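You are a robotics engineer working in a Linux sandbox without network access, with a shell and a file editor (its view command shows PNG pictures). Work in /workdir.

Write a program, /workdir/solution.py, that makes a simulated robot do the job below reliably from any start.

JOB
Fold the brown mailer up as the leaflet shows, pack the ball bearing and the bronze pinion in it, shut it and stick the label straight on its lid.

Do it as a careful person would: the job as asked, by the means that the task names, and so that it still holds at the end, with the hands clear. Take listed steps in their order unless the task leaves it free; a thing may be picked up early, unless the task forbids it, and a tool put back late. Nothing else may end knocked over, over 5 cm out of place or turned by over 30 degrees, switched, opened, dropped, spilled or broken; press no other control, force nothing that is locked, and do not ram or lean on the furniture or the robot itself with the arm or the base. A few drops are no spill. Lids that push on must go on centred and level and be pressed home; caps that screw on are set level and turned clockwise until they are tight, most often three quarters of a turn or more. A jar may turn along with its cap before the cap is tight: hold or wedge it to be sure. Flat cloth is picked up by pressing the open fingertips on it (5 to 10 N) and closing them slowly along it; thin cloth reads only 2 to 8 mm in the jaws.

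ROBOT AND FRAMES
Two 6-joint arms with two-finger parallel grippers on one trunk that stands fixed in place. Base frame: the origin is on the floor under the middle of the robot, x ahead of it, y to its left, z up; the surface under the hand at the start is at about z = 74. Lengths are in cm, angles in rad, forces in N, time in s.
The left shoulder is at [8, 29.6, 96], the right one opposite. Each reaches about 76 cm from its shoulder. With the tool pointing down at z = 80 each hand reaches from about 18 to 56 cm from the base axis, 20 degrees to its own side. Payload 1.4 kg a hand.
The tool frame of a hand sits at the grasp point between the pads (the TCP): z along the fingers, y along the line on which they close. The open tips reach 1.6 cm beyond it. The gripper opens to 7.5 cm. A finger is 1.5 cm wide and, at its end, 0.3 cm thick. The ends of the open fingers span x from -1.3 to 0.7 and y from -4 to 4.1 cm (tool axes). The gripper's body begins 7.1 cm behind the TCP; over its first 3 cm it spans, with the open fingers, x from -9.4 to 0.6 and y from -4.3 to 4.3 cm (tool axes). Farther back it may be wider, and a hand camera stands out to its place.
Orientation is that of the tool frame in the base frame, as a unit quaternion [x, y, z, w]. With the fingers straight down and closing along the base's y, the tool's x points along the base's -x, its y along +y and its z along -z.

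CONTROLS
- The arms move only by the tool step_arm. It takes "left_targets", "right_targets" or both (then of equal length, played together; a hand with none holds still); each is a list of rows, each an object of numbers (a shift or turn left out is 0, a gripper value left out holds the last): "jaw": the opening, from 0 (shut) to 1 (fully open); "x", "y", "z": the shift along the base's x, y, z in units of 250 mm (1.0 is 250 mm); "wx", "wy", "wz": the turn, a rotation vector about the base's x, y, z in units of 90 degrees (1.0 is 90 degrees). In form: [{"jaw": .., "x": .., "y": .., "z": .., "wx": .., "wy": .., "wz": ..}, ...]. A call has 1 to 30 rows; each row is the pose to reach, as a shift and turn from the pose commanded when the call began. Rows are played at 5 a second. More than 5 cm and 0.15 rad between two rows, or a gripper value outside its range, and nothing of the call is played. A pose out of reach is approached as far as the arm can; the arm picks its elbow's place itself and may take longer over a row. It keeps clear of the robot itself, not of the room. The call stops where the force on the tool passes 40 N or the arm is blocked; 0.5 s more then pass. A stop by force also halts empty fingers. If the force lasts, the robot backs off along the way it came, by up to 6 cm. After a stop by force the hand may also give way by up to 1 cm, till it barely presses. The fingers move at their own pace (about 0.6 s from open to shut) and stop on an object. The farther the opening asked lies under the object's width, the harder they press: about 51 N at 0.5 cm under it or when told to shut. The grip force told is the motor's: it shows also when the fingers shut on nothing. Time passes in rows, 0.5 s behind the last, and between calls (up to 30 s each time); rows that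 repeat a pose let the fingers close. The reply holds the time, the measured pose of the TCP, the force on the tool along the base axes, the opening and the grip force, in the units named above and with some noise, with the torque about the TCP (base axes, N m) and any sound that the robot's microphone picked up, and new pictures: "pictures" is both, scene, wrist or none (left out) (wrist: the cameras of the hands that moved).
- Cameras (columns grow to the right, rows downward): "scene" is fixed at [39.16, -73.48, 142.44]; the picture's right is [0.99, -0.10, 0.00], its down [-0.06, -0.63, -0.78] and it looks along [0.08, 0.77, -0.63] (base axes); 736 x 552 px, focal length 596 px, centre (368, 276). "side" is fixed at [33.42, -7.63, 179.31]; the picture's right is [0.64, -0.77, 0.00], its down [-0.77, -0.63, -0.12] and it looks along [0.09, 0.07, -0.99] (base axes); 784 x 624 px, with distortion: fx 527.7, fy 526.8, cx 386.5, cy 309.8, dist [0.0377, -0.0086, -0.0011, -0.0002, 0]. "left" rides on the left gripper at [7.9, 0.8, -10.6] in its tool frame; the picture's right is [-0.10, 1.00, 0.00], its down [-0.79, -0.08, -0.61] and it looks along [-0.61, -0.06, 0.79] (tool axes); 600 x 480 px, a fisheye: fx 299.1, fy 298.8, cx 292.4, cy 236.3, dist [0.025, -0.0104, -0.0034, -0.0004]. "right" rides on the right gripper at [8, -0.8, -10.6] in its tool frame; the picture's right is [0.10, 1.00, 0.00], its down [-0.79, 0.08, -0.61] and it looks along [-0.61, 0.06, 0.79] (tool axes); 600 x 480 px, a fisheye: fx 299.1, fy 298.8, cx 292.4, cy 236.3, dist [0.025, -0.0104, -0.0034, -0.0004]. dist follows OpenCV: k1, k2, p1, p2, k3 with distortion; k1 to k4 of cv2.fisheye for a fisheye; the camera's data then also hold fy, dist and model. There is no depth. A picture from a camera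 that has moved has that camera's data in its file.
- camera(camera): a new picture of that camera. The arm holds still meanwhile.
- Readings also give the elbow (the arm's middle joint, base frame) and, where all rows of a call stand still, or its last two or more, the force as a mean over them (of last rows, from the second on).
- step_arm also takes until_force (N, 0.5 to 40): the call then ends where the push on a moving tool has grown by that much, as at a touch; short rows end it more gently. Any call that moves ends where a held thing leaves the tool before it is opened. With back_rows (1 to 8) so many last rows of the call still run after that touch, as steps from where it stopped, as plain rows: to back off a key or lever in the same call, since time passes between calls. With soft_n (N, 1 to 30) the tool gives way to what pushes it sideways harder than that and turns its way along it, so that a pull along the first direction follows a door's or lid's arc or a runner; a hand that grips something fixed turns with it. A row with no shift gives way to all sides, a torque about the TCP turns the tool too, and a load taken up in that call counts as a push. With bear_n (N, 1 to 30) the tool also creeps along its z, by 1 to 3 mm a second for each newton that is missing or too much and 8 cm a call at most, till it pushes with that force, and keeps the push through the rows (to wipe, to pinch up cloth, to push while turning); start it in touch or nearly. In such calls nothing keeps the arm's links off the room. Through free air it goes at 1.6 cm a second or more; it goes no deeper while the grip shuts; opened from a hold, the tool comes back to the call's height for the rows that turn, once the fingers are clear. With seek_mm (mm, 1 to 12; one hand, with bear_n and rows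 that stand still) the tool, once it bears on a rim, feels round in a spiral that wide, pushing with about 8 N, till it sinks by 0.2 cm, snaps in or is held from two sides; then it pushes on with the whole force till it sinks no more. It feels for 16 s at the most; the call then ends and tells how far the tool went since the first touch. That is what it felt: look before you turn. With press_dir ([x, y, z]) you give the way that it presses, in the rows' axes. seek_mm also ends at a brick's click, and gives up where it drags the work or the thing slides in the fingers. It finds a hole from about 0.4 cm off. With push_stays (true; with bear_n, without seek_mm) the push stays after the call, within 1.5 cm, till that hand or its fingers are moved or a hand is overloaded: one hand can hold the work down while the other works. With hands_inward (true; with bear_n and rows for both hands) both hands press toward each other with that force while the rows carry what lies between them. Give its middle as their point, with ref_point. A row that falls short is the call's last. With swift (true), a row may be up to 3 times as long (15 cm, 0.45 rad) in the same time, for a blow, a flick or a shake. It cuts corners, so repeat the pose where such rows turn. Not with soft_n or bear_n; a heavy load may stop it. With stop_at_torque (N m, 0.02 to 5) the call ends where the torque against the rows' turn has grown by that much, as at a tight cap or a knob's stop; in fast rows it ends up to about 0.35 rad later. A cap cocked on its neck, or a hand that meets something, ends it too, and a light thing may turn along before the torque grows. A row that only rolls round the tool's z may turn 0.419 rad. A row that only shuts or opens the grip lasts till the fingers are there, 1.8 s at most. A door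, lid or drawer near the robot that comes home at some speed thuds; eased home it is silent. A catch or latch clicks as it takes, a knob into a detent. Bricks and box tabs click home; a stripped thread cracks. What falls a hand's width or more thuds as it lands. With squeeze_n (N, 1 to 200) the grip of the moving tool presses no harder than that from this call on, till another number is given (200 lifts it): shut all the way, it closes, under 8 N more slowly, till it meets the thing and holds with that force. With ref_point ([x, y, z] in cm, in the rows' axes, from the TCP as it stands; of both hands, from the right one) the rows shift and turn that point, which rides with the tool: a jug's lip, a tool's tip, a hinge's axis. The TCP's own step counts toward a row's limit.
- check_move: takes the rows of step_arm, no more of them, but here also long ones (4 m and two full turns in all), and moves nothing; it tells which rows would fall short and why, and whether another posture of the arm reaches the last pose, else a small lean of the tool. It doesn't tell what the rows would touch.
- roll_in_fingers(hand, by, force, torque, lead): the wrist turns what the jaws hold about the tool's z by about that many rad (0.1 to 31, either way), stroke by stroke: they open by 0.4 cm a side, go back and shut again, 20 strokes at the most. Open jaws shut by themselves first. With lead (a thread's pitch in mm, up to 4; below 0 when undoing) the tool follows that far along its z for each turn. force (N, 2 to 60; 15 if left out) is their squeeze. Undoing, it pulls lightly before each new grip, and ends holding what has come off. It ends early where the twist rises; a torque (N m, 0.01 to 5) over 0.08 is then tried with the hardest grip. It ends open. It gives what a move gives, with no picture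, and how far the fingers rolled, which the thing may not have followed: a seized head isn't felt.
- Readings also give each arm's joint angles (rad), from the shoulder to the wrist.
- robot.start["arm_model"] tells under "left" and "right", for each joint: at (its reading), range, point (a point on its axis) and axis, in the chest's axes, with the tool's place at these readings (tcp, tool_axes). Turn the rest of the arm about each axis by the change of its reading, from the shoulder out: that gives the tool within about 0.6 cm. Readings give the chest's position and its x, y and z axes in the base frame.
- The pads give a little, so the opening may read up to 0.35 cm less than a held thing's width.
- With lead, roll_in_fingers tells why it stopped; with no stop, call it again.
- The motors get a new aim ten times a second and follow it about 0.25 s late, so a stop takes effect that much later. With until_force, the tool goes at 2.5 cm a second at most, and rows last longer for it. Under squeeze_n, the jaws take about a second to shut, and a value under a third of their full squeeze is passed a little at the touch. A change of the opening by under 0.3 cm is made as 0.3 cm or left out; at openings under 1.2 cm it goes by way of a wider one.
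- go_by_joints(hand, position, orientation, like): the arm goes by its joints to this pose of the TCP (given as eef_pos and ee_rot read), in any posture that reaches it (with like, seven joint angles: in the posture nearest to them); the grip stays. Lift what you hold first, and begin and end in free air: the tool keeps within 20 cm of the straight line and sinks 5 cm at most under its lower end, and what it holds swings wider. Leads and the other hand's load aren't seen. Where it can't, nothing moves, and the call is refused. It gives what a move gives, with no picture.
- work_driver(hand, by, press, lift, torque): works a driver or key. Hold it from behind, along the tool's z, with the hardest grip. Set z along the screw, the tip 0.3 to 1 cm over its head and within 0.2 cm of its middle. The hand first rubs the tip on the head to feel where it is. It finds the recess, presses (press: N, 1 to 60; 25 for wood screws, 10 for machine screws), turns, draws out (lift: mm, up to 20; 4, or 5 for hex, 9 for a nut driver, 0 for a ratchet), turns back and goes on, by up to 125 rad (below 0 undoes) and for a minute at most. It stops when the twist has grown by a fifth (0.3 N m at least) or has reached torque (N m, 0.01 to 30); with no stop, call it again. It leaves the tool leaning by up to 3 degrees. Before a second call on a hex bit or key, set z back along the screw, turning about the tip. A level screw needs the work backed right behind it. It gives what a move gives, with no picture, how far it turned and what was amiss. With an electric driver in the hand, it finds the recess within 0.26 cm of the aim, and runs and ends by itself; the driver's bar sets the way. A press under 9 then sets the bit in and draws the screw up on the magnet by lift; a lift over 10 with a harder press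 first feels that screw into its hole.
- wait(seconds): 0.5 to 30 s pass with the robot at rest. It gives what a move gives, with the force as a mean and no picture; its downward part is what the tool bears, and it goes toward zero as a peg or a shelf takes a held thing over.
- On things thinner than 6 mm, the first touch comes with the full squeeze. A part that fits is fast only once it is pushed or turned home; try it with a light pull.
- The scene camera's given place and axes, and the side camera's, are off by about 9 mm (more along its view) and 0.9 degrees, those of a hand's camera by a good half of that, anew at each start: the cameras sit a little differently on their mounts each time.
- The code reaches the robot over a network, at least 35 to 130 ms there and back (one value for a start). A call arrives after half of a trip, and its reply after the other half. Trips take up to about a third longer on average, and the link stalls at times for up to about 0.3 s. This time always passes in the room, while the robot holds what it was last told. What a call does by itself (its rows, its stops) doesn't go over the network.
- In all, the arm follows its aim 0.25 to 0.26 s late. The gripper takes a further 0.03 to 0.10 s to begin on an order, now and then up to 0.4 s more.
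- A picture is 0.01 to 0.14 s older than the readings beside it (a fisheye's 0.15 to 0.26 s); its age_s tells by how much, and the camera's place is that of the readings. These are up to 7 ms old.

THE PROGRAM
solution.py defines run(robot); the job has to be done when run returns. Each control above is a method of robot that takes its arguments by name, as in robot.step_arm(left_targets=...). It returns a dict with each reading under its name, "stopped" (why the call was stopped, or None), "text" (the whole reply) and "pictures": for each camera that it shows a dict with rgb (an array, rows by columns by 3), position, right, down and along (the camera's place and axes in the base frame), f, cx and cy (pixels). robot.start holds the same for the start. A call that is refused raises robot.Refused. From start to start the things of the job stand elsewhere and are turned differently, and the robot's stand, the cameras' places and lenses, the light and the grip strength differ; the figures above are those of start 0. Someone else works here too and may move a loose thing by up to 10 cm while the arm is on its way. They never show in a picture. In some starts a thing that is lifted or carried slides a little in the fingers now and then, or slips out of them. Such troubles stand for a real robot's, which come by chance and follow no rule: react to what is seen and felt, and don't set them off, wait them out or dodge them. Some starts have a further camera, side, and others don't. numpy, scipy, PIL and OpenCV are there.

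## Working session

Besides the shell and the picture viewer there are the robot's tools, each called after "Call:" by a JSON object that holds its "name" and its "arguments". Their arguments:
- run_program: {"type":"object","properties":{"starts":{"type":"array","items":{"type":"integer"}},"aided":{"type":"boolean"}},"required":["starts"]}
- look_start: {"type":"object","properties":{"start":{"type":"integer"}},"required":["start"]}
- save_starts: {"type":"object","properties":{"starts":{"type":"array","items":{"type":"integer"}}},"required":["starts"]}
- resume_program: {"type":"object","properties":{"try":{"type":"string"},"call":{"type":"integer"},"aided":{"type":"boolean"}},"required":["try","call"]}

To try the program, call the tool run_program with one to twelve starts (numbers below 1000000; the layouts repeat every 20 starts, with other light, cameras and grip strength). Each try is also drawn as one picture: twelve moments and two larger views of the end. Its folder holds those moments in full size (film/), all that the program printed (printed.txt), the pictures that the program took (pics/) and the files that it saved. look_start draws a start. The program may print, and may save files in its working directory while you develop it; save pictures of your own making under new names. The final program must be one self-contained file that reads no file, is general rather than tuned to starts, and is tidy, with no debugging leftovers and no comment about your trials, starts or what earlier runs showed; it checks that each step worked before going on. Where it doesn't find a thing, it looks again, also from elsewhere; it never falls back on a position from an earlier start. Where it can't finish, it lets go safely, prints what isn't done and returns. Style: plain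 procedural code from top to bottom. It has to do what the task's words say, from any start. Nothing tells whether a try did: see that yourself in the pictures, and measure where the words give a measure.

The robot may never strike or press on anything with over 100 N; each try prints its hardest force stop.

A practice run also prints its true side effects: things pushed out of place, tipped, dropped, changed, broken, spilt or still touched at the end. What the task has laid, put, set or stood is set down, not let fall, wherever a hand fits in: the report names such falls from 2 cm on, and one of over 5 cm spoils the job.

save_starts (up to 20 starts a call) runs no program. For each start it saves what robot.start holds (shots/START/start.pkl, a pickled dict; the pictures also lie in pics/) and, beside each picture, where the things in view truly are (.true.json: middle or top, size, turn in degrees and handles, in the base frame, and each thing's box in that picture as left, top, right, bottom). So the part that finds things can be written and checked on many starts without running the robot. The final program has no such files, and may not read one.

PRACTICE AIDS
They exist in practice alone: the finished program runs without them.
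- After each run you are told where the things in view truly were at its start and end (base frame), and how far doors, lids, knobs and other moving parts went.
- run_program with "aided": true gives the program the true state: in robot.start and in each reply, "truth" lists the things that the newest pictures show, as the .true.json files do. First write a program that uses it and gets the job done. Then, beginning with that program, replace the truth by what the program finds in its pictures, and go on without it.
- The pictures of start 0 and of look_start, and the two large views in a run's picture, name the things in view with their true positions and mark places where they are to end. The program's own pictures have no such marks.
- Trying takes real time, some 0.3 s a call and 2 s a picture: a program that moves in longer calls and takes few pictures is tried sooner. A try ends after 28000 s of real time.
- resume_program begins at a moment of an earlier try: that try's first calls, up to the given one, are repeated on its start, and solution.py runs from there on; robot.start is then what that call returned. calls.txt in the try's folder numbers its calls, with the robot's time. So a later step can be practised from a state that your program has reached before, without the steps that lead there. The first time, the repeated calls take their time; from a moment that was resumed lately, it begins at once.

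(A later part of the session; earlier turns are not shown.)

```bash
cd /workdir; ls; ls my; wc -l my/p*.py
```

```text
my
pics
runs
shots
solution.py
start0
a.png
b.png
bak063
body.py
body_pinch.py
cal_11.pkl
cal_16.pkl
cal_2.pkl
cal_7.pkl
dev.py
dev_extra.py
dry.py
dry2.py
dry_extra.py
dryall.sh
ed.py
geo.py
kin.py
lib0.py
lib1.py
lib2.py
lib3.py
lib4.py
lin55.pkl
mk.py
mk.sh
mont.py
off.py
p0.py
p1.py
p2.py
p2b.py
p2c.py
p2d.py
p3.py
p4.py
p4b.py
p5.py
parts.py
rec55.pkl
rec_007.pkl
sc_0.png
sc_12.png
sc_16.png
sc_4.png
sc_8.png
show.sh
srch.py
st.py
st_025.py
st_051.py
st_053.py
st_054.py
st_cal.py
t1.py
t10.py
t11.py
t12.py
t13.py
t14.py
t15.py
t16.py
t17.py
t18.py
t19.py
t2.py
t20.py
t21.py
t22.py
t23.py
t24.py
t25.py
t26.py
t27.py
t28.py
t29.py
t3.py
t30.py
t31.py
t32.py
t33.py
t34.py
t35.py
t36.py
t37.py
t38.py
t39.py
t4.py
t40.py
t41.py
t5.py
t6.py
t7.py
t8.py
t9.py
tmpl.npy
tmpl.py
vis.py
   67 my/p0.py
  190 my/p1.py
  201 my/p2.py
   75 my/p2b.py
   74 my/p2c.py
   62 my/p2d.py
  350 my/p3.py
  159 my/p4.py
   86 my/p4b.py
   68 my/p5.py
    5 my/parts.py
 1337 total
```

```bash
cd /workdir/my; cat p0*.py p1*.py
```

```text
"""Folds the brown mailer, packs the bearing and the pinion, shuts it and labels it.

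Lengths are in cm, forces in N and angles in degrees, joint angles aside. The box frame sits in the
middle of the mailer's base: u points to the lid, v to the left and z up from the table.
"""
import re

import cv2
import numpy as np
from scipy.optimize import least_squares
from scipy.spatial.transform import Rotation

TABLE = 74.0
CARD = 0.28
HAND = {1: 'left', -1: 'right'}
MIRROR = np.diag([1.0, -1.0, 1.0])

STATE = {}
ARM = {}


# ---------------------------------------------------------------- geometry

def cs(angle):
    return np.cos(np.radians(angle)), np.sin(np.radians(angle))


def turn(axis, angle):
    c, s = cs(angle)
    K = np.array([[0, -axis[2], axis[1]], [axis[2], 0, -axis[0]], [-axis[1], axis[0], 0]])
    return np.eye(3) + s * K + (1 - c) * K @ K


def rx(angle):
    return turn((1, 0, 0), angle)


def ry(angle):
    return turn((0, 1, 0), angle)


def rz(angle):
    return turn((0, 0, 1), angle)


def rotvec(R):
    return Rotation.from_matrix(R).as_rotvec()


def matrix(vector):
    return cv2.Rodrigues(np.asarray(vector, float))[0]


def blend(x, knots, rows):
    return np.array([np.interp(x, knots, column) for column in np.array(rows, float).T])


def aimed(azimuth, tilt, roll=0):
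    """Tool orientation: the fingers tilt from straight down toward the azimuth."""
    return rz(azimuth) @ ry(-tilt) @ np.diag([-1.0, 1.0, -1.0]) @ rz(roll)


def astride(pitch, lean=0):
    """Tool orientation that pinches a panel standing at this pitch, leaning in from the left."""
    return aimed(0, 90 - pitch, 90) @ ry(-lean)


# ---------------------------------------------------------------- the arms

JOINTS = [0, 1, 3, 4, 5, 6]
TIP = np.array([0.1, 0, 1.6])
STIFFNESS = np.array([8000, 8000, 8000, 1000, 1000, 1000])
FRICTION = np.radians([.25, .75, .57, .48, .42, .36])
PLAY = np.radians([.25, .05, .05, .04, .08, .02])
# An arm's errors: six joint offsets, then shift and turn of its shoulder and of its camera.
ERROR_MEAN = np.array([-.5, 1.4, -.8, 1.5, 0, 0] + [0, 0, 0, 0, -.7, 0] + [0] * 6)
ERROR_SPREAD = np.array([3.0] * 6 + [.3, .3, .3, .5, .5, .2] + [.4] * 6)


def require(condition, trouble):
    if not condition:
        raise RuntimeError(trouble)


def load_arm(start, k):
    given = start['arm_model'][HAND[k]]
    chest = np.array(start['chest position'])
    at, limits, points, axes = (np.array(given[key])[JOINTS] for key in ('at', 'range', 'point', 'axis'))
    model = dict(at=at, limits=limits, points=points + chest, axes=axes / np.linalg.norm(axes, axis=1)[:, None],
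                 tcp=given['tcp'] + chest, R=Rotation.from_matrix(np.array(given['tool_axes']).T).as_matrix())
    ARM[k] = dict(nominal=model, errors=ERROR_MEAN, real=corrected(model, ERROR_MEAN), jaw=1.0)
    resync(k)


def corrected(model, errors):
    tilt, shoulder = matrix(np.radians(errors[9:12])), model['points'][0]
    shift = shoulder - tilt @ shoulder + errors[6:9]
    return dict(model, at=model['at'] - np.radians(errors[:6]), points=model['points'] @ tilt.T + shift,
                axes=model['axes'] @ tilt.T, tcp=tilt @ model['tcp'] + shift, R=tilt @ model['R'])


def forward(model, q):
    """The TCP and the tool's orientation, and each joint's point and axis."""
    R, t, points, axes = np.eye(3), np.zeros(3), [], []
    for point, axis, angle in zip(model['points'], model['axes'], q - model['at']):
        points.append(R @ point + t)
        axes.append(R @ axis)
        R = R @ matrix(axis * angle)
        t = points[-1] - R @ point
    return R @ model['tcp'] + t, R @ model['R'], np.array(points), np.array(axes)


def inverse(model, tip, R, q):
    """The joint angles near q that bring the fingertips to a pose, and by how much they miss it.

    At a joint's limit the orientation gives way sooner than the position.
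    """
    low, high = (model['limits'] + [0.06, -0.06]).T
    for _ in range(25):
        tcp, now, points, axes = forward(model, q)
        miss = np.r_[tip - tcp - now @ TIP, 6 * rotvec(R @ now.T)]
        if np.linalg.norm(miss) < 3e-3:
            break
        jacobian = np.vstack([np.cross(axes, tcp + now @ TIP - points).T, 6 * axes.T])
        for _ in range(2):
            change = np.linalg.solve(jacobian.T @ jacobian + 0.2 * np.eye(6), jacobian.T @ miss)
            jacobian[:, ((q <= low) & (change < 0)) | ((q >= high) & (change > 0))] = 0
        q = np.clip(q + change * 0.4 / max(0.4, np.abs(change).max()), low, high)
    return q, np.linalg.norm(miss)


def reading(k, name):
    return STATE['reply'][f'{HAND[k]}_{name}']


def joints(k):
    return np.array(reading(k, 'joint angles'))[JOINTS]


def resync(k):
    ARM[k].update(command=joints(k), aim=joints(k), way=np.zeros(6), load=np.zeros(6))


def tip_pose(k, q):
    tcp, R = forward(ARM[k]['real'], q)[:2]
    return tcp + R @ TIP, R


def tip_now(k):
    return tip_pose(k, joints(k) - ARM[k]['way'] * PLAY)


def yielding(model, q, load):
    """How far the soft joints must be driven past q for the fingertips to exert this load."""
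    tcp, R, points, axes = forward(model, q)
    return (np.cross(axes, tcp + R @ TIP - points) @ load[:3] + axes @ load[3:]) / STIFFNESS


def goal(k, tip, R, jaw=0, force=(0, 0, 0), torque=(0, 0, 0)):
    """A way point in the base frame, with the force and torque (N cm) to exert there."""
    return dict(k=k, tip=np.array(tip, float), R=R, jaw=jaw, load=np.r_[force, torque])


def in_box(point):
    x, y, yaw = STATE['box']
    return rz(yaw) @ point + [x, y, TABLE]


def spot(k, point, R, jaw=0, finger=0, force=(0, 0, 0), torque=(0, 0, 0)):
    """A way point in the box frame, given for the left hand and mirrored for the right one.

    With finger at 1 or -1, that fingertip goes to the point instead of the middle of the jaws.
    """
    lever = R[:, 1] * finger * 3.75 * jaw
    point, torque = point - lever, torque + np.cross(lever, force)
    if k < 0:
        point, force, torque, R = MIRROR @ point, MIRROR @ force, -MIRROR @ torque, MIRROR @ R @ MIRROR
    yaw = rz(STATE['box'][2])
    return goal(k, in_box(point), yaw @ R, jaw, yaw @ force, yaw @ torque)


def plan(paths, step):
    """Each hand's states along its way points, with commands that lead by friction and load."""
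    states = {path[0]['k']: [] for path in paths}
    last = {k: dict(ARM[k], **dict(zip(('tip', 'R'), tip_pose(k, ARM[k]['aim'])))) for k in states}
    for index in range(max(map(len, paths))):
        legs = [(last[path[0]['k']], path[min(index, len(path) - 1)]) for path in paths]
        count = int(np.ceil(max(max(np.linalg.norm(b['tip'] - a['tip']) / step - 0.01, 1,
                                    np.linalg.norm(rotvec(b['R'] @ a['R'].T)) / 0.11,
                                    np.linalg.norm((b['load'] - a['load'])[:3]) / 5) for a, b in legs)))
        for a, b in legs:
            k, aim, way = b['k'], a['aim'], a['way']
            for part in np.arange(1, count + 1) / count:
                tip, load, jaw = (a[key] + (b[key] - a[key]) * part for key in ('tip', 'load', 'jaw'))
                q, _ = inverse(ARM[k]['real'], tip, matrix(rotvec(b['R'] @ a['R'].T) * part) @ a['R'], aim)
                aim, way = q, np.clip(way + (q - aim) / np.radians(0.4), -1, 1)
                command = aim + way * (FRICTION + PLAY) + yielding(ARM[k]['real'], aim, load)
                states[k].append(dict(aim=aim, way=way, command=command, load=load, jaw=jaw))
            last[k] = dict(b, aim=aim, way=way)
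    return states


def make_rows(states, first, pace):
    """The rows of one call from this state on, and for each row the state that it leads to."""
    rows, leads = {k: [] for k in states}, []
    origin = {k: forward(ARM[k]['nominal'], ARM[k]['command']) for k in states}
    for index in range(first, max(map(len, states.values()))):
        legs = {k: (states[k][index - 1]['command'] if index > first else ARM[k]['command'],
                    states[k][index]['command']) for k in states}
        ends = [[forward(ARM[k]['nominal'], q) for q in leg] for k, leg in legs.items()]
        count = 1 + int(max(max(np.linalg.norm(b[0] - a[0]) / pace, np.linalg.norm(rotvec(b[1] @ a[1].T)) / 0.135)
                            for a, b in ends))
        if len(leads) + count > 30:
            break
        leads += [index] * count
        for k, (a, b) in legs.items():
            for part in np.arange(1, count + 1) / count:
                tcp, R = forward(ARM[k]['nominal'], a + (b - a) * part)[:2]
                values = *(tcp - origin[k][0]) / 25, *rotvec(R @ origin[k][1].T) / (np.pi / 2), \
                    np.clip(states[k][index]['jaw'], 0, 1)
                rows[k].append(dict(zip(('x', 'y', 'z', 'wx', 'wy', 'wz', 'jaw'), map(float, values))))
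    return rows, leads


def move(*paths, step=3.0, hold=0, **options):
    """Moves one hand or both together, each to a way point or along a list of them.

    A stop cancels the commands of both hands. After a first stop by force the rest is tried
    slowly; a second one ends the step.
    """
    states = plan([path if isinstance(path, list) else [path] for path in paths], step)
    for k in states:
        states[k] += states[k][-1:] * hold
    index, pace, count = 0, 4.3, max(map(len, states.values()))
    while index < count:
        rows, leads = make_rows(states, index, pace)
        reply = STATE['reply'] = STATE['robot'].step_arm(**{f'{HAND[k]}_targets': rows[k] for k in rows}, **options)
        STATE['sounds'] += reply.get('heard') or ''
        trouble = reply['stopped'] or next((reply[key] for key in reply if 'out of reach' in key), None)
        row = re.search(r'row (\d+)', trouble or '')
        index = leads[min(len(leads), int(row.group(1))) - 1] if row else leads[-1]
        if reply['stopped']:
            for k in HAND:
                states.setdefault(k, [dict(ARM[k])] * count)
                resync(k)
            options.pop('squeeze_n', None)
            if 'until_force' in options:
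                return
            if 'left the tool' not in trouble:
                require(row and 'force' in trouble and pace > 1, f'the arm stopped ({trouble})')
                pace = 0.7
            continue
        for k in states:
            state = states[k][index]
            lag = joints(k) - state['aim'] if trouble else 0
            ARM[k].update(state, aim=state['aim'] + lag, command=state['command'] + lag)
        index += 1
```

```bash
cd /workdir/my; cat p2.py p2b.py p2c.py p2d.py
```

```text
# ---------------------------------------------------------------- the mailer's shape

def make_panels():
    """Each panel's parent, hinge point, hinge axis and outline on the flat blank."""
    def mirrored(points):
        return [(u, -v) for u, v in points[::-1]]

    middle = {
        'base': (None, 0, 0, [(-5.9, 9.33), (5.9, 9.33)]),
        'front': ('base', -5.9, 1, [(-11, .01), (-11.3, .8), (-12, 1.15), (-12, 9), (-5.9, 9)]),
        'back': ('base', 5.9, -1, [(5.9, 9), (11.96, 9)]),
        'lid': ('back', 11.96, -1, [(11.96, 8.23), (23.4, 8.23)]),
        'tuck': ('lid', 23.4, -1, [(23.4, 7.7), (26.7, 7.7), (27.8, 7.4), (28.6, 6.6), (28.9, 5.5)])}
    sides = {
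        'front ear': ('front', 9, [(-11.8, 9), (-11.6, 12), (-10.2, 14.3), (-6.2, 14.3), (-6.2, 9)]),
        'back ear': ('back', 9, [(6.2, 9), (6.2, 14.3), (10.2, 14.3), (11.6, 12), (11.8, 9)]),
        'outer wall': ('base', 9.33, [(-6, 9.33), (-6, 15.44), (6, 15.44), (6, 9.33)]),
        'wall top': ('outer wall', 15.44, [(-5.65, 15.44), (-5.65, 16.11), (5.65, 16.11), (5.65, 15.44)]),
        'inner wall': ('wall top', 16.11, [(-5.65, 16.11), (-5.3, 22), (5.3, 22), (5.65, 16.11)]),
        'wing': ('lid', 8.23, [(12.3, 8.23), (12.9, 9.8), (14.3, 11.4), (17.1, 13.4), (21.1, 13.4),
                               (22.8, 8.23)])}
    panels = {name: (parent, (u, 0, 0), (0, sign, 0), half + mirrored(half))
              for name, (parent, u, sign, half) in middle.items()}
    for k, side in HAND.items():
        for name, (parent, v, outline) in sides.items():
            parent = parent if parent in middle else f'{side} {parent}'
            panels[f'{side} {name}'] = (parent, (0, k * v, 0), (k, 0, 0), outline if k > 0 else mirrored(outline))
    return panels


def rim_points(outline, step=0.5):
    corners = np.array(outline, float)
    points = []
    for a, b in zip(corners, np.roll(corners, -1, 0)):
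        count = max(1, round(np.linalg.norm(b - a) / step))
        points += [a + (b - a) * i / count for i in range(count)]
    return np.array(points)


def face_points(outline, step=1.2):
    grid = np.mgrid[-12.3:29:step, -21.6:22:step].reshape(2, -1).T
    return grid[[cv2.pointPolygonTest(np.float32(outline), tuple(p), False) > 0 for p in grid]]


PANELS = make_panels()
RIMS = {name: rim_points(panel[3]) for name, panel in PANELS.items()}
FACES = {name: face_points(panel[3]) for name, panel in PANELS.items()}


def frames(box, folds):
    """For each panel, the turn and shift that take it from the flat blank to its place."""
    placed = {'base': (rz(box[2]), np.array([box[0], box[1], TABLE + CARD / 2]))}
    for name, (parent, point, axis, _) in PANELS.items():
        if parent:
            R, t = placed[parent]
            fold = turn(axis, folds.get(name, 0))
            placed[name] = (R @ fold, t + R @ (point - fold @ point))
    return placed


def place(frame, points):
    return points @ frame[0][:, :2].T + frame[1]


# ---------------------------------------------------------------- pictures

def make_view(picture):
    """A picture with its camera and its colour maps, balanced on the green table top."""
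    view = {key: picture.get(key) for key in ('f', 'cx', 'cy', 'dist', 'model')}
    view['fy'] = picture.get('fy') or picture['f']
    view['p'] = np.array(picture['position'], float)
    view['R'] = Rotation.from_matrix(np.array([picture[key] for key in ('right', 'down', 'along')]).T).as_matrix()
    rgb = view['rgb'] = cv2.GaussianBlur(picture['rgb'].astype('f4'), (0, 0), 0.8)
    red, yellow = np.log((rgb[..., 0] + 6) / (rgb[..., 1] + 6)), np.log((rgb[..., 1] + 6) / (rgb[..., 2] + 6))
    table = (red < -0.07) & (yellow > 0.08) & (rgb[..., 1] > 60)
    red -= np.median(red[table]) if table.any() else -0.18
    yellow -= np.median(yellow[table]) if table.any() else 0.26
    view['red'], view['yellow'], view['warm'] = red, yellow, rgb[..., 0] - rgb[..., 1]
    view['table'] = ((red < 0.11) & (yellow > -0.12) & (rgb[..., 1] > 30)).astype('f4')
    view['card'] = ((red > 0.28) & (red < 0.75) & (yellow > -0.02)).astype('f4')
    return view


def project(view, points):
    x, y, z = np.moveaxis((points - view['p']) @ view['R'], -1, 0)
    k = view['dist']
    if view['model'] == 'fisheye':
        r = np.maximum(np.hypot(x, y), 1e-9)
        t = np.arctan2(r, z)
        s = np.minimum(t, 1.2) ** 2
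        scale = t * (1 + s * (k[0] + s * (k[1] + s * (k[2] + s * k[3])))) / r
        x, y = x * scale, y * scale
    else:
        x, y = x / z, y / z
        if k is not None:
            s = np.minimum(x * x + y * y, 2)
            scale = 1 + s * (k[0] + s * (k[1] + s * k[4]))
            x, y = (x * scale + 2 * k[2] * x * y + k[3] * (s + 2 * x * x),
                    y * scale + 2 * k[3] * x * y + k[2] * (s + 2 * y * y))
    return np.stack([view['cx'] + view['f'] * x, view['cy'] + view['fy'] * y], -1)


def sample(image, pixels):
    pixels = np.asarray(pixels, 'f4')
    values = cv2.remap(image, pixels.reshape(len(pixels), -1, 2), None, cv2.INTER_LINEAR)
    return values.reshape(pixels.shape[:-1] + image.shape[2:])


def silhouette(view, placed):
    mask = np.zeros(view['red'].shape, np.uint8)
    for name, frame in placed.items():
        for side in (-0.5, 0.5):
            pixels = project(view, place(frame, RIMS[name]) + side * CARD * frame[0][:, 2])
            cv2.fillPoly(mask, [np.int32(pixels * 16)], 1, shift=4)
    return mask.astype('f4')


def slopes(view, points, normals):
    """How far each point's image moves along its normal per cm that the point moves."""
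    moved = project(view, points[:, None] + 0.01 * np.eye(3)) - project(view, points)[:, None]
    return (moved * normals[:, None]).sum(-1) / 0.01


def strongest(response, offsets, reach, least):
    """For each row of responses, the offset of the best peak near zero, and whether there is one."""
    weighed = response * np.exp(-0.5 * (offsets / reach) ** 2)
    rows, best = np.arange(len(response)), np.clip(weighed.argmax(1), 1, len(offsets) - 2)
    before, peak, after = (response[rows, best + i] for i in (-1, 0, 1))
    shift = np.clip(0.5 * (before - after) / np.minimum(before - 2 * peak + after, -1e-6), -1, 1)
    return offsets[best] + shift * (offsets[1] - offsets[0]), weighed[rows, best] > least


def card_edges(view, placed, reach):
    """Matches the mailer's silhouette with edges between card and table, up to reach pixels away.

    Returns the matched points, their panels, their slopes and how far outward each edge lies.
    """
    owner = np.repeat(np.arange(len(RIMS)), [len(rim) for rim in RIMS.values()])
    a = np.concatenate([place(placed[name], rim) for name, rim in RIMS.items()])
    b = np.concatenate([place(placed[name], np.roll(rim, -1, 0)) for name, rim in RIMS.items()])
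    faces = np.array([frame[0][:, 2] for frame in placed.values()])[owner]
    points, along = (a + b) / 2, project(view, b) - project(view, a)
    length = np.linalg.norm(along, axis=1)
    normals = along[:, ::-1] * [1, -1] / np.maximum(length, 1e-9)[:, None]
    mask, pixels = silhouette(view, placed), project(view, points)
    gap = np.abs((slopes(view, points, normals) * faces).sum(1))[:, None] * CARD / 2 + 1.6
    ahead, behind = (sample(mask, pixels + side * gap * normals) for side in (1, -1))
    normals *= np.sign(behind - ahead)[:, None]
    points += faces * np.sign((slopes(view, points, normals) * faces).sum(1))[:, None] * CARD / 2
    keep = (np.minimum(ahead, behind) < 0.3) & (np.maximum(ahead, behind) > 0.7) & (length > 0.3)
    if not keep.any():
        return points[keep], owner[keep], points[keep], length[keep]
    points, normals, owner = points[keep], normals[keep], owner[keep]
    offsets = np.arange(-reach - 5, reach + 5.1, 0.5)
    line = project(view, points)[:, None] + offsets[:, None] * normals[:, None]
    warm, card, table = (sample(view[key], line) for key in ('warm', 'card', 'table'))
    response = (warm[:, 4:-8] - warm[:, 8:-4]) * (card[:, :-12] > 0.3) * (table[:, 12:] > 0.3)
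    errors, found = strongest(response, offsets[6:-6], reach, 7)
    return points[found], owner[found], slopes(view, points, normals)[found], errors[found]


def robust_step(jacobian, errors, scale, prior, pull=0):
    """A least-squares step that ignores outliers; also its information matrix and the weights."""
    step = np.zeros(jacobian.shape[1])
    for widen in (4, 3, 2, 1, 1, 1):
        weights = 1 / (1 + ((errors - jacobian @ step) / (scale * widen)) ** 2) ** 2
        information = (jacobian.T * weights) @ jacobian
        step = np.linalg.solve(information + prior, (jacobian.T * weights) @ errors + pull)
    return step, information, weights


def align(view, placed, reaches):
    """Moves the view's camera till the mailer's outline fits; returns how well that fixes the camera."""
    for reach in reaches:
        points, _, slope, errors = card_edges(view, placed, reach)
        jacobian = -np.c_[slope, np.cross(points - view['p'], slope)]
        step, information, weights = robust_step(jacobian, errors, max(reach / 4, 0.8),
                                                 np.diag([1, 1, 1, 100, 100, 100]) * reach)
        view['p'], view['R'] = view['p'] + step[:3], matrix(step[3:]) @ view['R']
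    return information, weights.sum()


def scan(score, cloud, pose, rounds):
    """The level pose near the given one at which a cloud of points scores best, and that score."""
    for shift, count, angle, turns in rounds:
        grid = np.mgrid[-count:count + 1, -count:count + 1, 0:1].reshape(3, -1).T * shift + [pose[0], pose[1], 0]
        best = []
        for yaw in pose[2] + np.arange(-turns, turns + 1) * angle:
            scores = score(grid[:, None] + cloud @ rz(yaw).T)
            best.append((scores.max(), *grid[scores.argmax(), :2], yaw))
        top, *pose = max(best)
    return np.array(pose), top


def search(views, box, folds, rounds):
    """The pose near box at which the mailer covers the most card and the least table."""
    def score(points):
        return sum(sample(0.5 * view['card'] - view['table'], project(view, points)).mean(1) for view in views)

    placed = frames((0, 0, 0), folds)
    return scan(score, np.concatenate([place(placed[name], face) for name, face in FACES.items()]), box, rounds)[0]
# ---------------------------------------------------------------- calibration and tracking

def wrist_camera(view, model, errors):
    """Where a hand's camera truly was, given the arm's corrected model and its errors."""
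    tcp, R = forward(ARM[view['k']]['nominal'], view['q'])[:2]
    real_tcp, real_R = forward(model, view['q'] - view['way'] * PLAY)[:2]
    return (real_tcp + real_R @ (R.T @ (view['told'][0] - tcp) + errors[12:15]),
            real_R @ matrix(np.radians(errors[15:])) @ R.T @ view['told'][1])


def put_camera(view):
    if 'k' in view:
        view['p'], view['R'] = wrist_camera(view, ARM[view['k']]['real'], ARM[view['k']]['errors'])
    elif view['name'] in STATE['cameras']:
        view['p'], view['R'] = STATE['cameras'][view['name']]


def look(camera):
    """A new view from a fixed camera, given by its name, or from a hand's, given by its side."""
    name = HAND.get(camera, camera)
    view = dict(make_view(STATE['robot'].camera(camera=name)['pictures'][name]), name=name)
    if camera in HAND:
        view.update(k=camera, q=joints(camera), way=ARM[camera]['way'], told=(view['p'], view['R']))
    put_camera(view)
    return view


def box_motion(box, other):
    """The turn and shift that carry things from one box pose to another."""
    R = rz(other[2] - box[2])
    return R, np.r_[other[:2], 0] - R @ np.r_[box[:2], 0]


def fit_arms(views, box):
    """Finds the arms' errors, and the blank's pose, that explain where the views were taken."""
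    def residuals(x):
        errors = {1: x[3:21], -1: x[21:]}
        models = {k: corrected(ARM[k]['nominal'], errors[k]) for k in HAND}
        R, t = box_motion(box, x[:3])
        parts = [(errors[k] - ERROR_MEAN) / ERROR_SPREAD for k in HAND]
        for view in views:
            p, axes = wrist_camera(view, models[view['k']], errors[view['k']])
            parts.append(view['trust'] @ np.r_[R @ view['p'] + t - p, rotvec(R @ view['R'] @ axes.T)])
        return np.concatenate(parts)

    fit = least_squares(residuals, np.r_[box, ARM[1]['errors'], ARM[-1]['errors']], loss='soft_l1', f_scale=2,
                        max_nfev=15, ftol=1e-4)
    for k, errors in ((1, fit.x[3:21]), (-1, fit.x[21:])):
        ARM[k].update(errors=errors, real=corrected(ARM[k]['nominal'], errors))
    return fit.x[:3], np.median(np.abs(fit.fun))


def align_afresh(view, box, reaches):
    R, t = box_motion(search([view], box, {}, [(1.5, 4, 4, 3), (.5, 2, 1.5, 2)]), box)
    view['p'], view['R'] = R @ view['p'] + t, R @ view['R']
    return align(view, frames(box, {}), reaches)


def calibrate(wrist_views, fixed_views, box):
    """Uses the flat blank as a target for the arms and all cameras; returns whether it all agrees."""
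    for attempt in range(3):
        for view in wrist_views:
            put_camera(view)
            information, view['matches'] = (align(view, frames(box, {}), (12, 8, 5, 3, 2, 2)) if attempt else
                                            align_afresh(view, box, (30, 24, 18, 12, 8, 5, 3)))
            scatter = np.linalg.inv(information + 1e-3 * np.eye(6)) + np.diag([1e-3] * 3 + [1e-6] * 3)
            view['trust'] = np.linalg.cholesky(np.linalg.inv(scatter)).T
        box, misfit = fit_arms([view for view in wrist_views if view['matches'] > 30], box)
    STATE['box'] = box
    for view in fixed_views:
        if align_afresh(view, box, (12, 8, 5, 3, 2, 2))[1] > 60:
            STATE['cameras'][view['name']] = view['p'], view['R']
    return misfit < 2 and 'scene' in STATE['cameras']


def hinge(placed, name):
    """A point on a panel's hinge, the hinge's axis, and which panels turn with it."""
    parent, point, axis, _ = PANELS[name]
    R, t = placed[parent]
    carried = {name}
    for other, panel in PANELS.items():
        if panel[0] in carried:
            carried.add(other)
    return R @ point + t, R @ axis, np.array([other in carried for other in PANELS])


def fit_box(views, box, folds):
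    """Fits the box's pose and the given folds to the views; also tells how many edge points agree."""
    x = expected = np.r_[box, list(folds.values())]
    spread = np.r_[3, 3, 10, [4] * len(folds), [0.1] * 3 * len(views)]
    for reach in (1.6, 1.1, 0.7, 0.45, 0.3):
        placed = frames(x[:3], dict(zip(folds, x[3:])))
        hinges = [(placed['base'][1], [0, 0, 1], np.ones(len(PANELS)))] + [hinge(placed, name) for name in folds]
        jacobians, misses = [], []
        for index, view in enumerate(views):
            pixels = max(2, round(reach * view['f'] / np.linalg.norm(view['p'] - placed['base'][1])))
            points, owner, slope, errors = card_edges(view, placed, pixels)
            turns = [np.radians(np.cross(points - origin, slope) @ axis) * carried[owner]
                     for origin, axis, carried in hinges]
            own_shift = np.kron(np.eye(len(views))[index], slope)
            jacobians.append(np.c_[slope[:, :2], np.transpose(turns), own_shift] / max(pixels / 4, 0.8))
            misses.append(errors / max(pixels / 4, 0.8))
        pull = np.r_[expected - x, np.zeros(3 * len(views))] / spread ** 2
        step, _, weights = robust_step(np.vstack(jacobians), np.concatenate(misses), 1, np.diag(spread ** -2.0), pull)
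        x = x + step[:len(x)]
    return x[:3], dict(zip(folds, x[3:])), weights.sum()


def locate(folds=None):
    """Finds the mailer anew with all cameras, expecting these newly made folds."""
    STATE['folds'].update(folds or {})
    views = STATE['views'] = [look(camera) for camera in (*STATE['cameras'], 1, -1)]
    guesses = [STATE['box'], search(views[:-2], STATE['box'], STATE['folds'], [(2, 6, 8, 3), (.7, 2, 3, 2)])]
    box, angles, matches = max((fit_box(views, guess, STATE['folds']) for guess in guesses), key=lambda fit: fit[2])
    require(matches > 25, 'the mailer is not to be seen')
    STATE.update(box=box, angles=angles, matches=matches)


def coverage(folds):
    """How much more card than table (cm2) the last views show within the outline that these folds give."""
    placed = frames(STATE['box'], {**STATE['angles'], **folds})
    return sum((silhouette(view, placed) * (view['card'] - view['table'])).sum()
               * (np.linalg.norm(view['p'] - placed['base'][1]) / view['f']) ** 2 for view in STATE['views'])


def confirm(folds):
    """Finds the mailer anew and checks that no lesser fold fits the pictures better than these."""
    before = {name: STATE['folds'].get(name, 0) for name in folds}
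    locate(folds)
    rivals = {name: max((coverage({name: angle}), angle) for angle in np.linspace(before[name], folds[name], 5)[:-1])
              for name in folds}
    short = {name: angle for name, (area, angle) in rivals.items() if area > coverage({}) + 25}
    STATE['folds'].update(short)
    require(not short, f"the {' and the '.join(short)} did not stay folded")


def table_edge(views):
    """The x at which the table begins, from the views that look down on its near edge."""
    x = np.arange(18, 36, 0.1)
    grid = np.stack(np.meshgrid(x, np.arange(-18, 24.0), TABLE), -1)[:, :, 0]
    rises = []
    for view in views:
        pixels = project(view, grid)
        top = sample(view['table'], pixels)
        off = (1 - top - sample(view['card'], pixels)) * (sample(view['rgb'][..., 1], pixels) > 30)
        rises.append((top[:, 6:] * off[:, :-6]).sum(0) * (view['p'][0] > x[3:-3] + 3))
    return x[3:-3][np.convolve(np.sum(rises, 0), np.hanning(9), 'same').argmax()]


# ---------------------------------------------------------------- finding the parts and the label

BOARD = TABLE + 1.2
FEEDER = TABLE + 7.5
PARTS = {'ball bearing': dict(diameter=5.2, height=1.6, weight=1.3, rings=(1.4, 1.9, 2.4), red=(0.08, 0.36)),
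         'bronze pinion': dict(diameter=5.5, height=1.7, weight=2.7, rings=(1.0, 0.55, 2.0), red=(0.52, 1.5))}
CIRCLE = np.array([(*cs(angle), 0) for angle in range(0, 360, 30)])


def see_part(name, view, near, reach):
    """A part's centre, known by its colour and by a dark ring between two light ones; or None."""
    part, light = PARTS[name], np.log(view['rgb'].mean(2) + 6)
    tint = ((view['red'] > part['red'][0]) & (view['red'] < part['red'][1])).astype('f4')

    def score(points):
        pixels = project(view, points).reshape(len(points), 3, -1, 2)
        first, dark, second = np.moveaxis(sample(light, pixels), 1, 0)
        return np.tanh((np.minimum(first, second) - dark) / 0.6).mean(1) * sample(tint, pixels).mean((1, 2))

    for floor in (BOARD, TABLE):
        cloud = np.concatenate([CIRCLE * radius for radius in part['rings']]) + [0, 0, floor + part['height']]
        pose, best = scan(score, cloud, (*near[:2], 0), [(0.25, reach * 4, 0, 0), (0.05, 5, 0, 0)])
        if sample(view['table'], project(view, 3.6 * CIRCLE + [*pose[:2], floor])).mean() < 0.6:
            break
    STATE['score'] = best
    return np.array([*pose[:2], floor + part['height'] / 2]) if best > 0.25 else None


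def label_rim(margin):
    """Points along the label's edges, so far outside them."""
    ends = [(side * (3.8 + margin), v, 0) for side in (1, -1) for v in np.linspace(-2.3, 2.3, 6)]
    return np.array(ends + [(u, side * (2.85 + margin), 0) for side in (1, -1) for u in np.linspace(-3.2, 3.2, 8)])


def fit_label(views, plane, pose, reach, turns):
    """The white label's pose near the given one within a plane (its axes and origin), and how well it fits."""
    blues = [np.log(view['rgb'][..., 2] + 6) for view in views]

    def score(points):
        rims = [np.split(sample(blue, project(view, points @ plane[0].T + plane[1])), 2, 1)
                for view, blue in zip(views, blues)]
        return sum(np.tanh((inside - outside) / 0.4).mean(1) for inside, outside in rims)

    for margin, rounds in ((0.35, [(0.4, int(reach / 0.4), 6, turns)]), (0.12, [(.12, 4, 1.5, 4), (.04, 3, .4, 4)])):
        pose, best = scan(score, np.r_[label_rim(-margin), label_rim(margin)], pose, rounds)
    STATE['score'] = best
    return pose, best


def see_label(view, near, z, reach):
    """The centre and the heading of the label that lies level at this height; or None."""
    pose, best = fit_label([view], (np.eye(3), (0, 0, z)), near, reach, 9)
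    return (np.array([*pose[:2], z]), pose[2]) if best > 0.4 else None


def label_in_hand(azimuth, pitch):
    """The label's pose in the right jaws, from the fingertips: ahead, to the left and turned; or None."""
    views, tip = [STATE['views'][0], STATE['views'][-2]], tip_now(-1)[0]
    pose, best = max((fit_label(views, (rz(azimuth) @ ry(pitch + droop), tip), (2.6, 0, 0), 2, 6)
                      for droop in range(-4, 17, 2)), key=lambda fit: fit[1])
    STATE['score'] = best
    return pose if best > 0.45 else None
```

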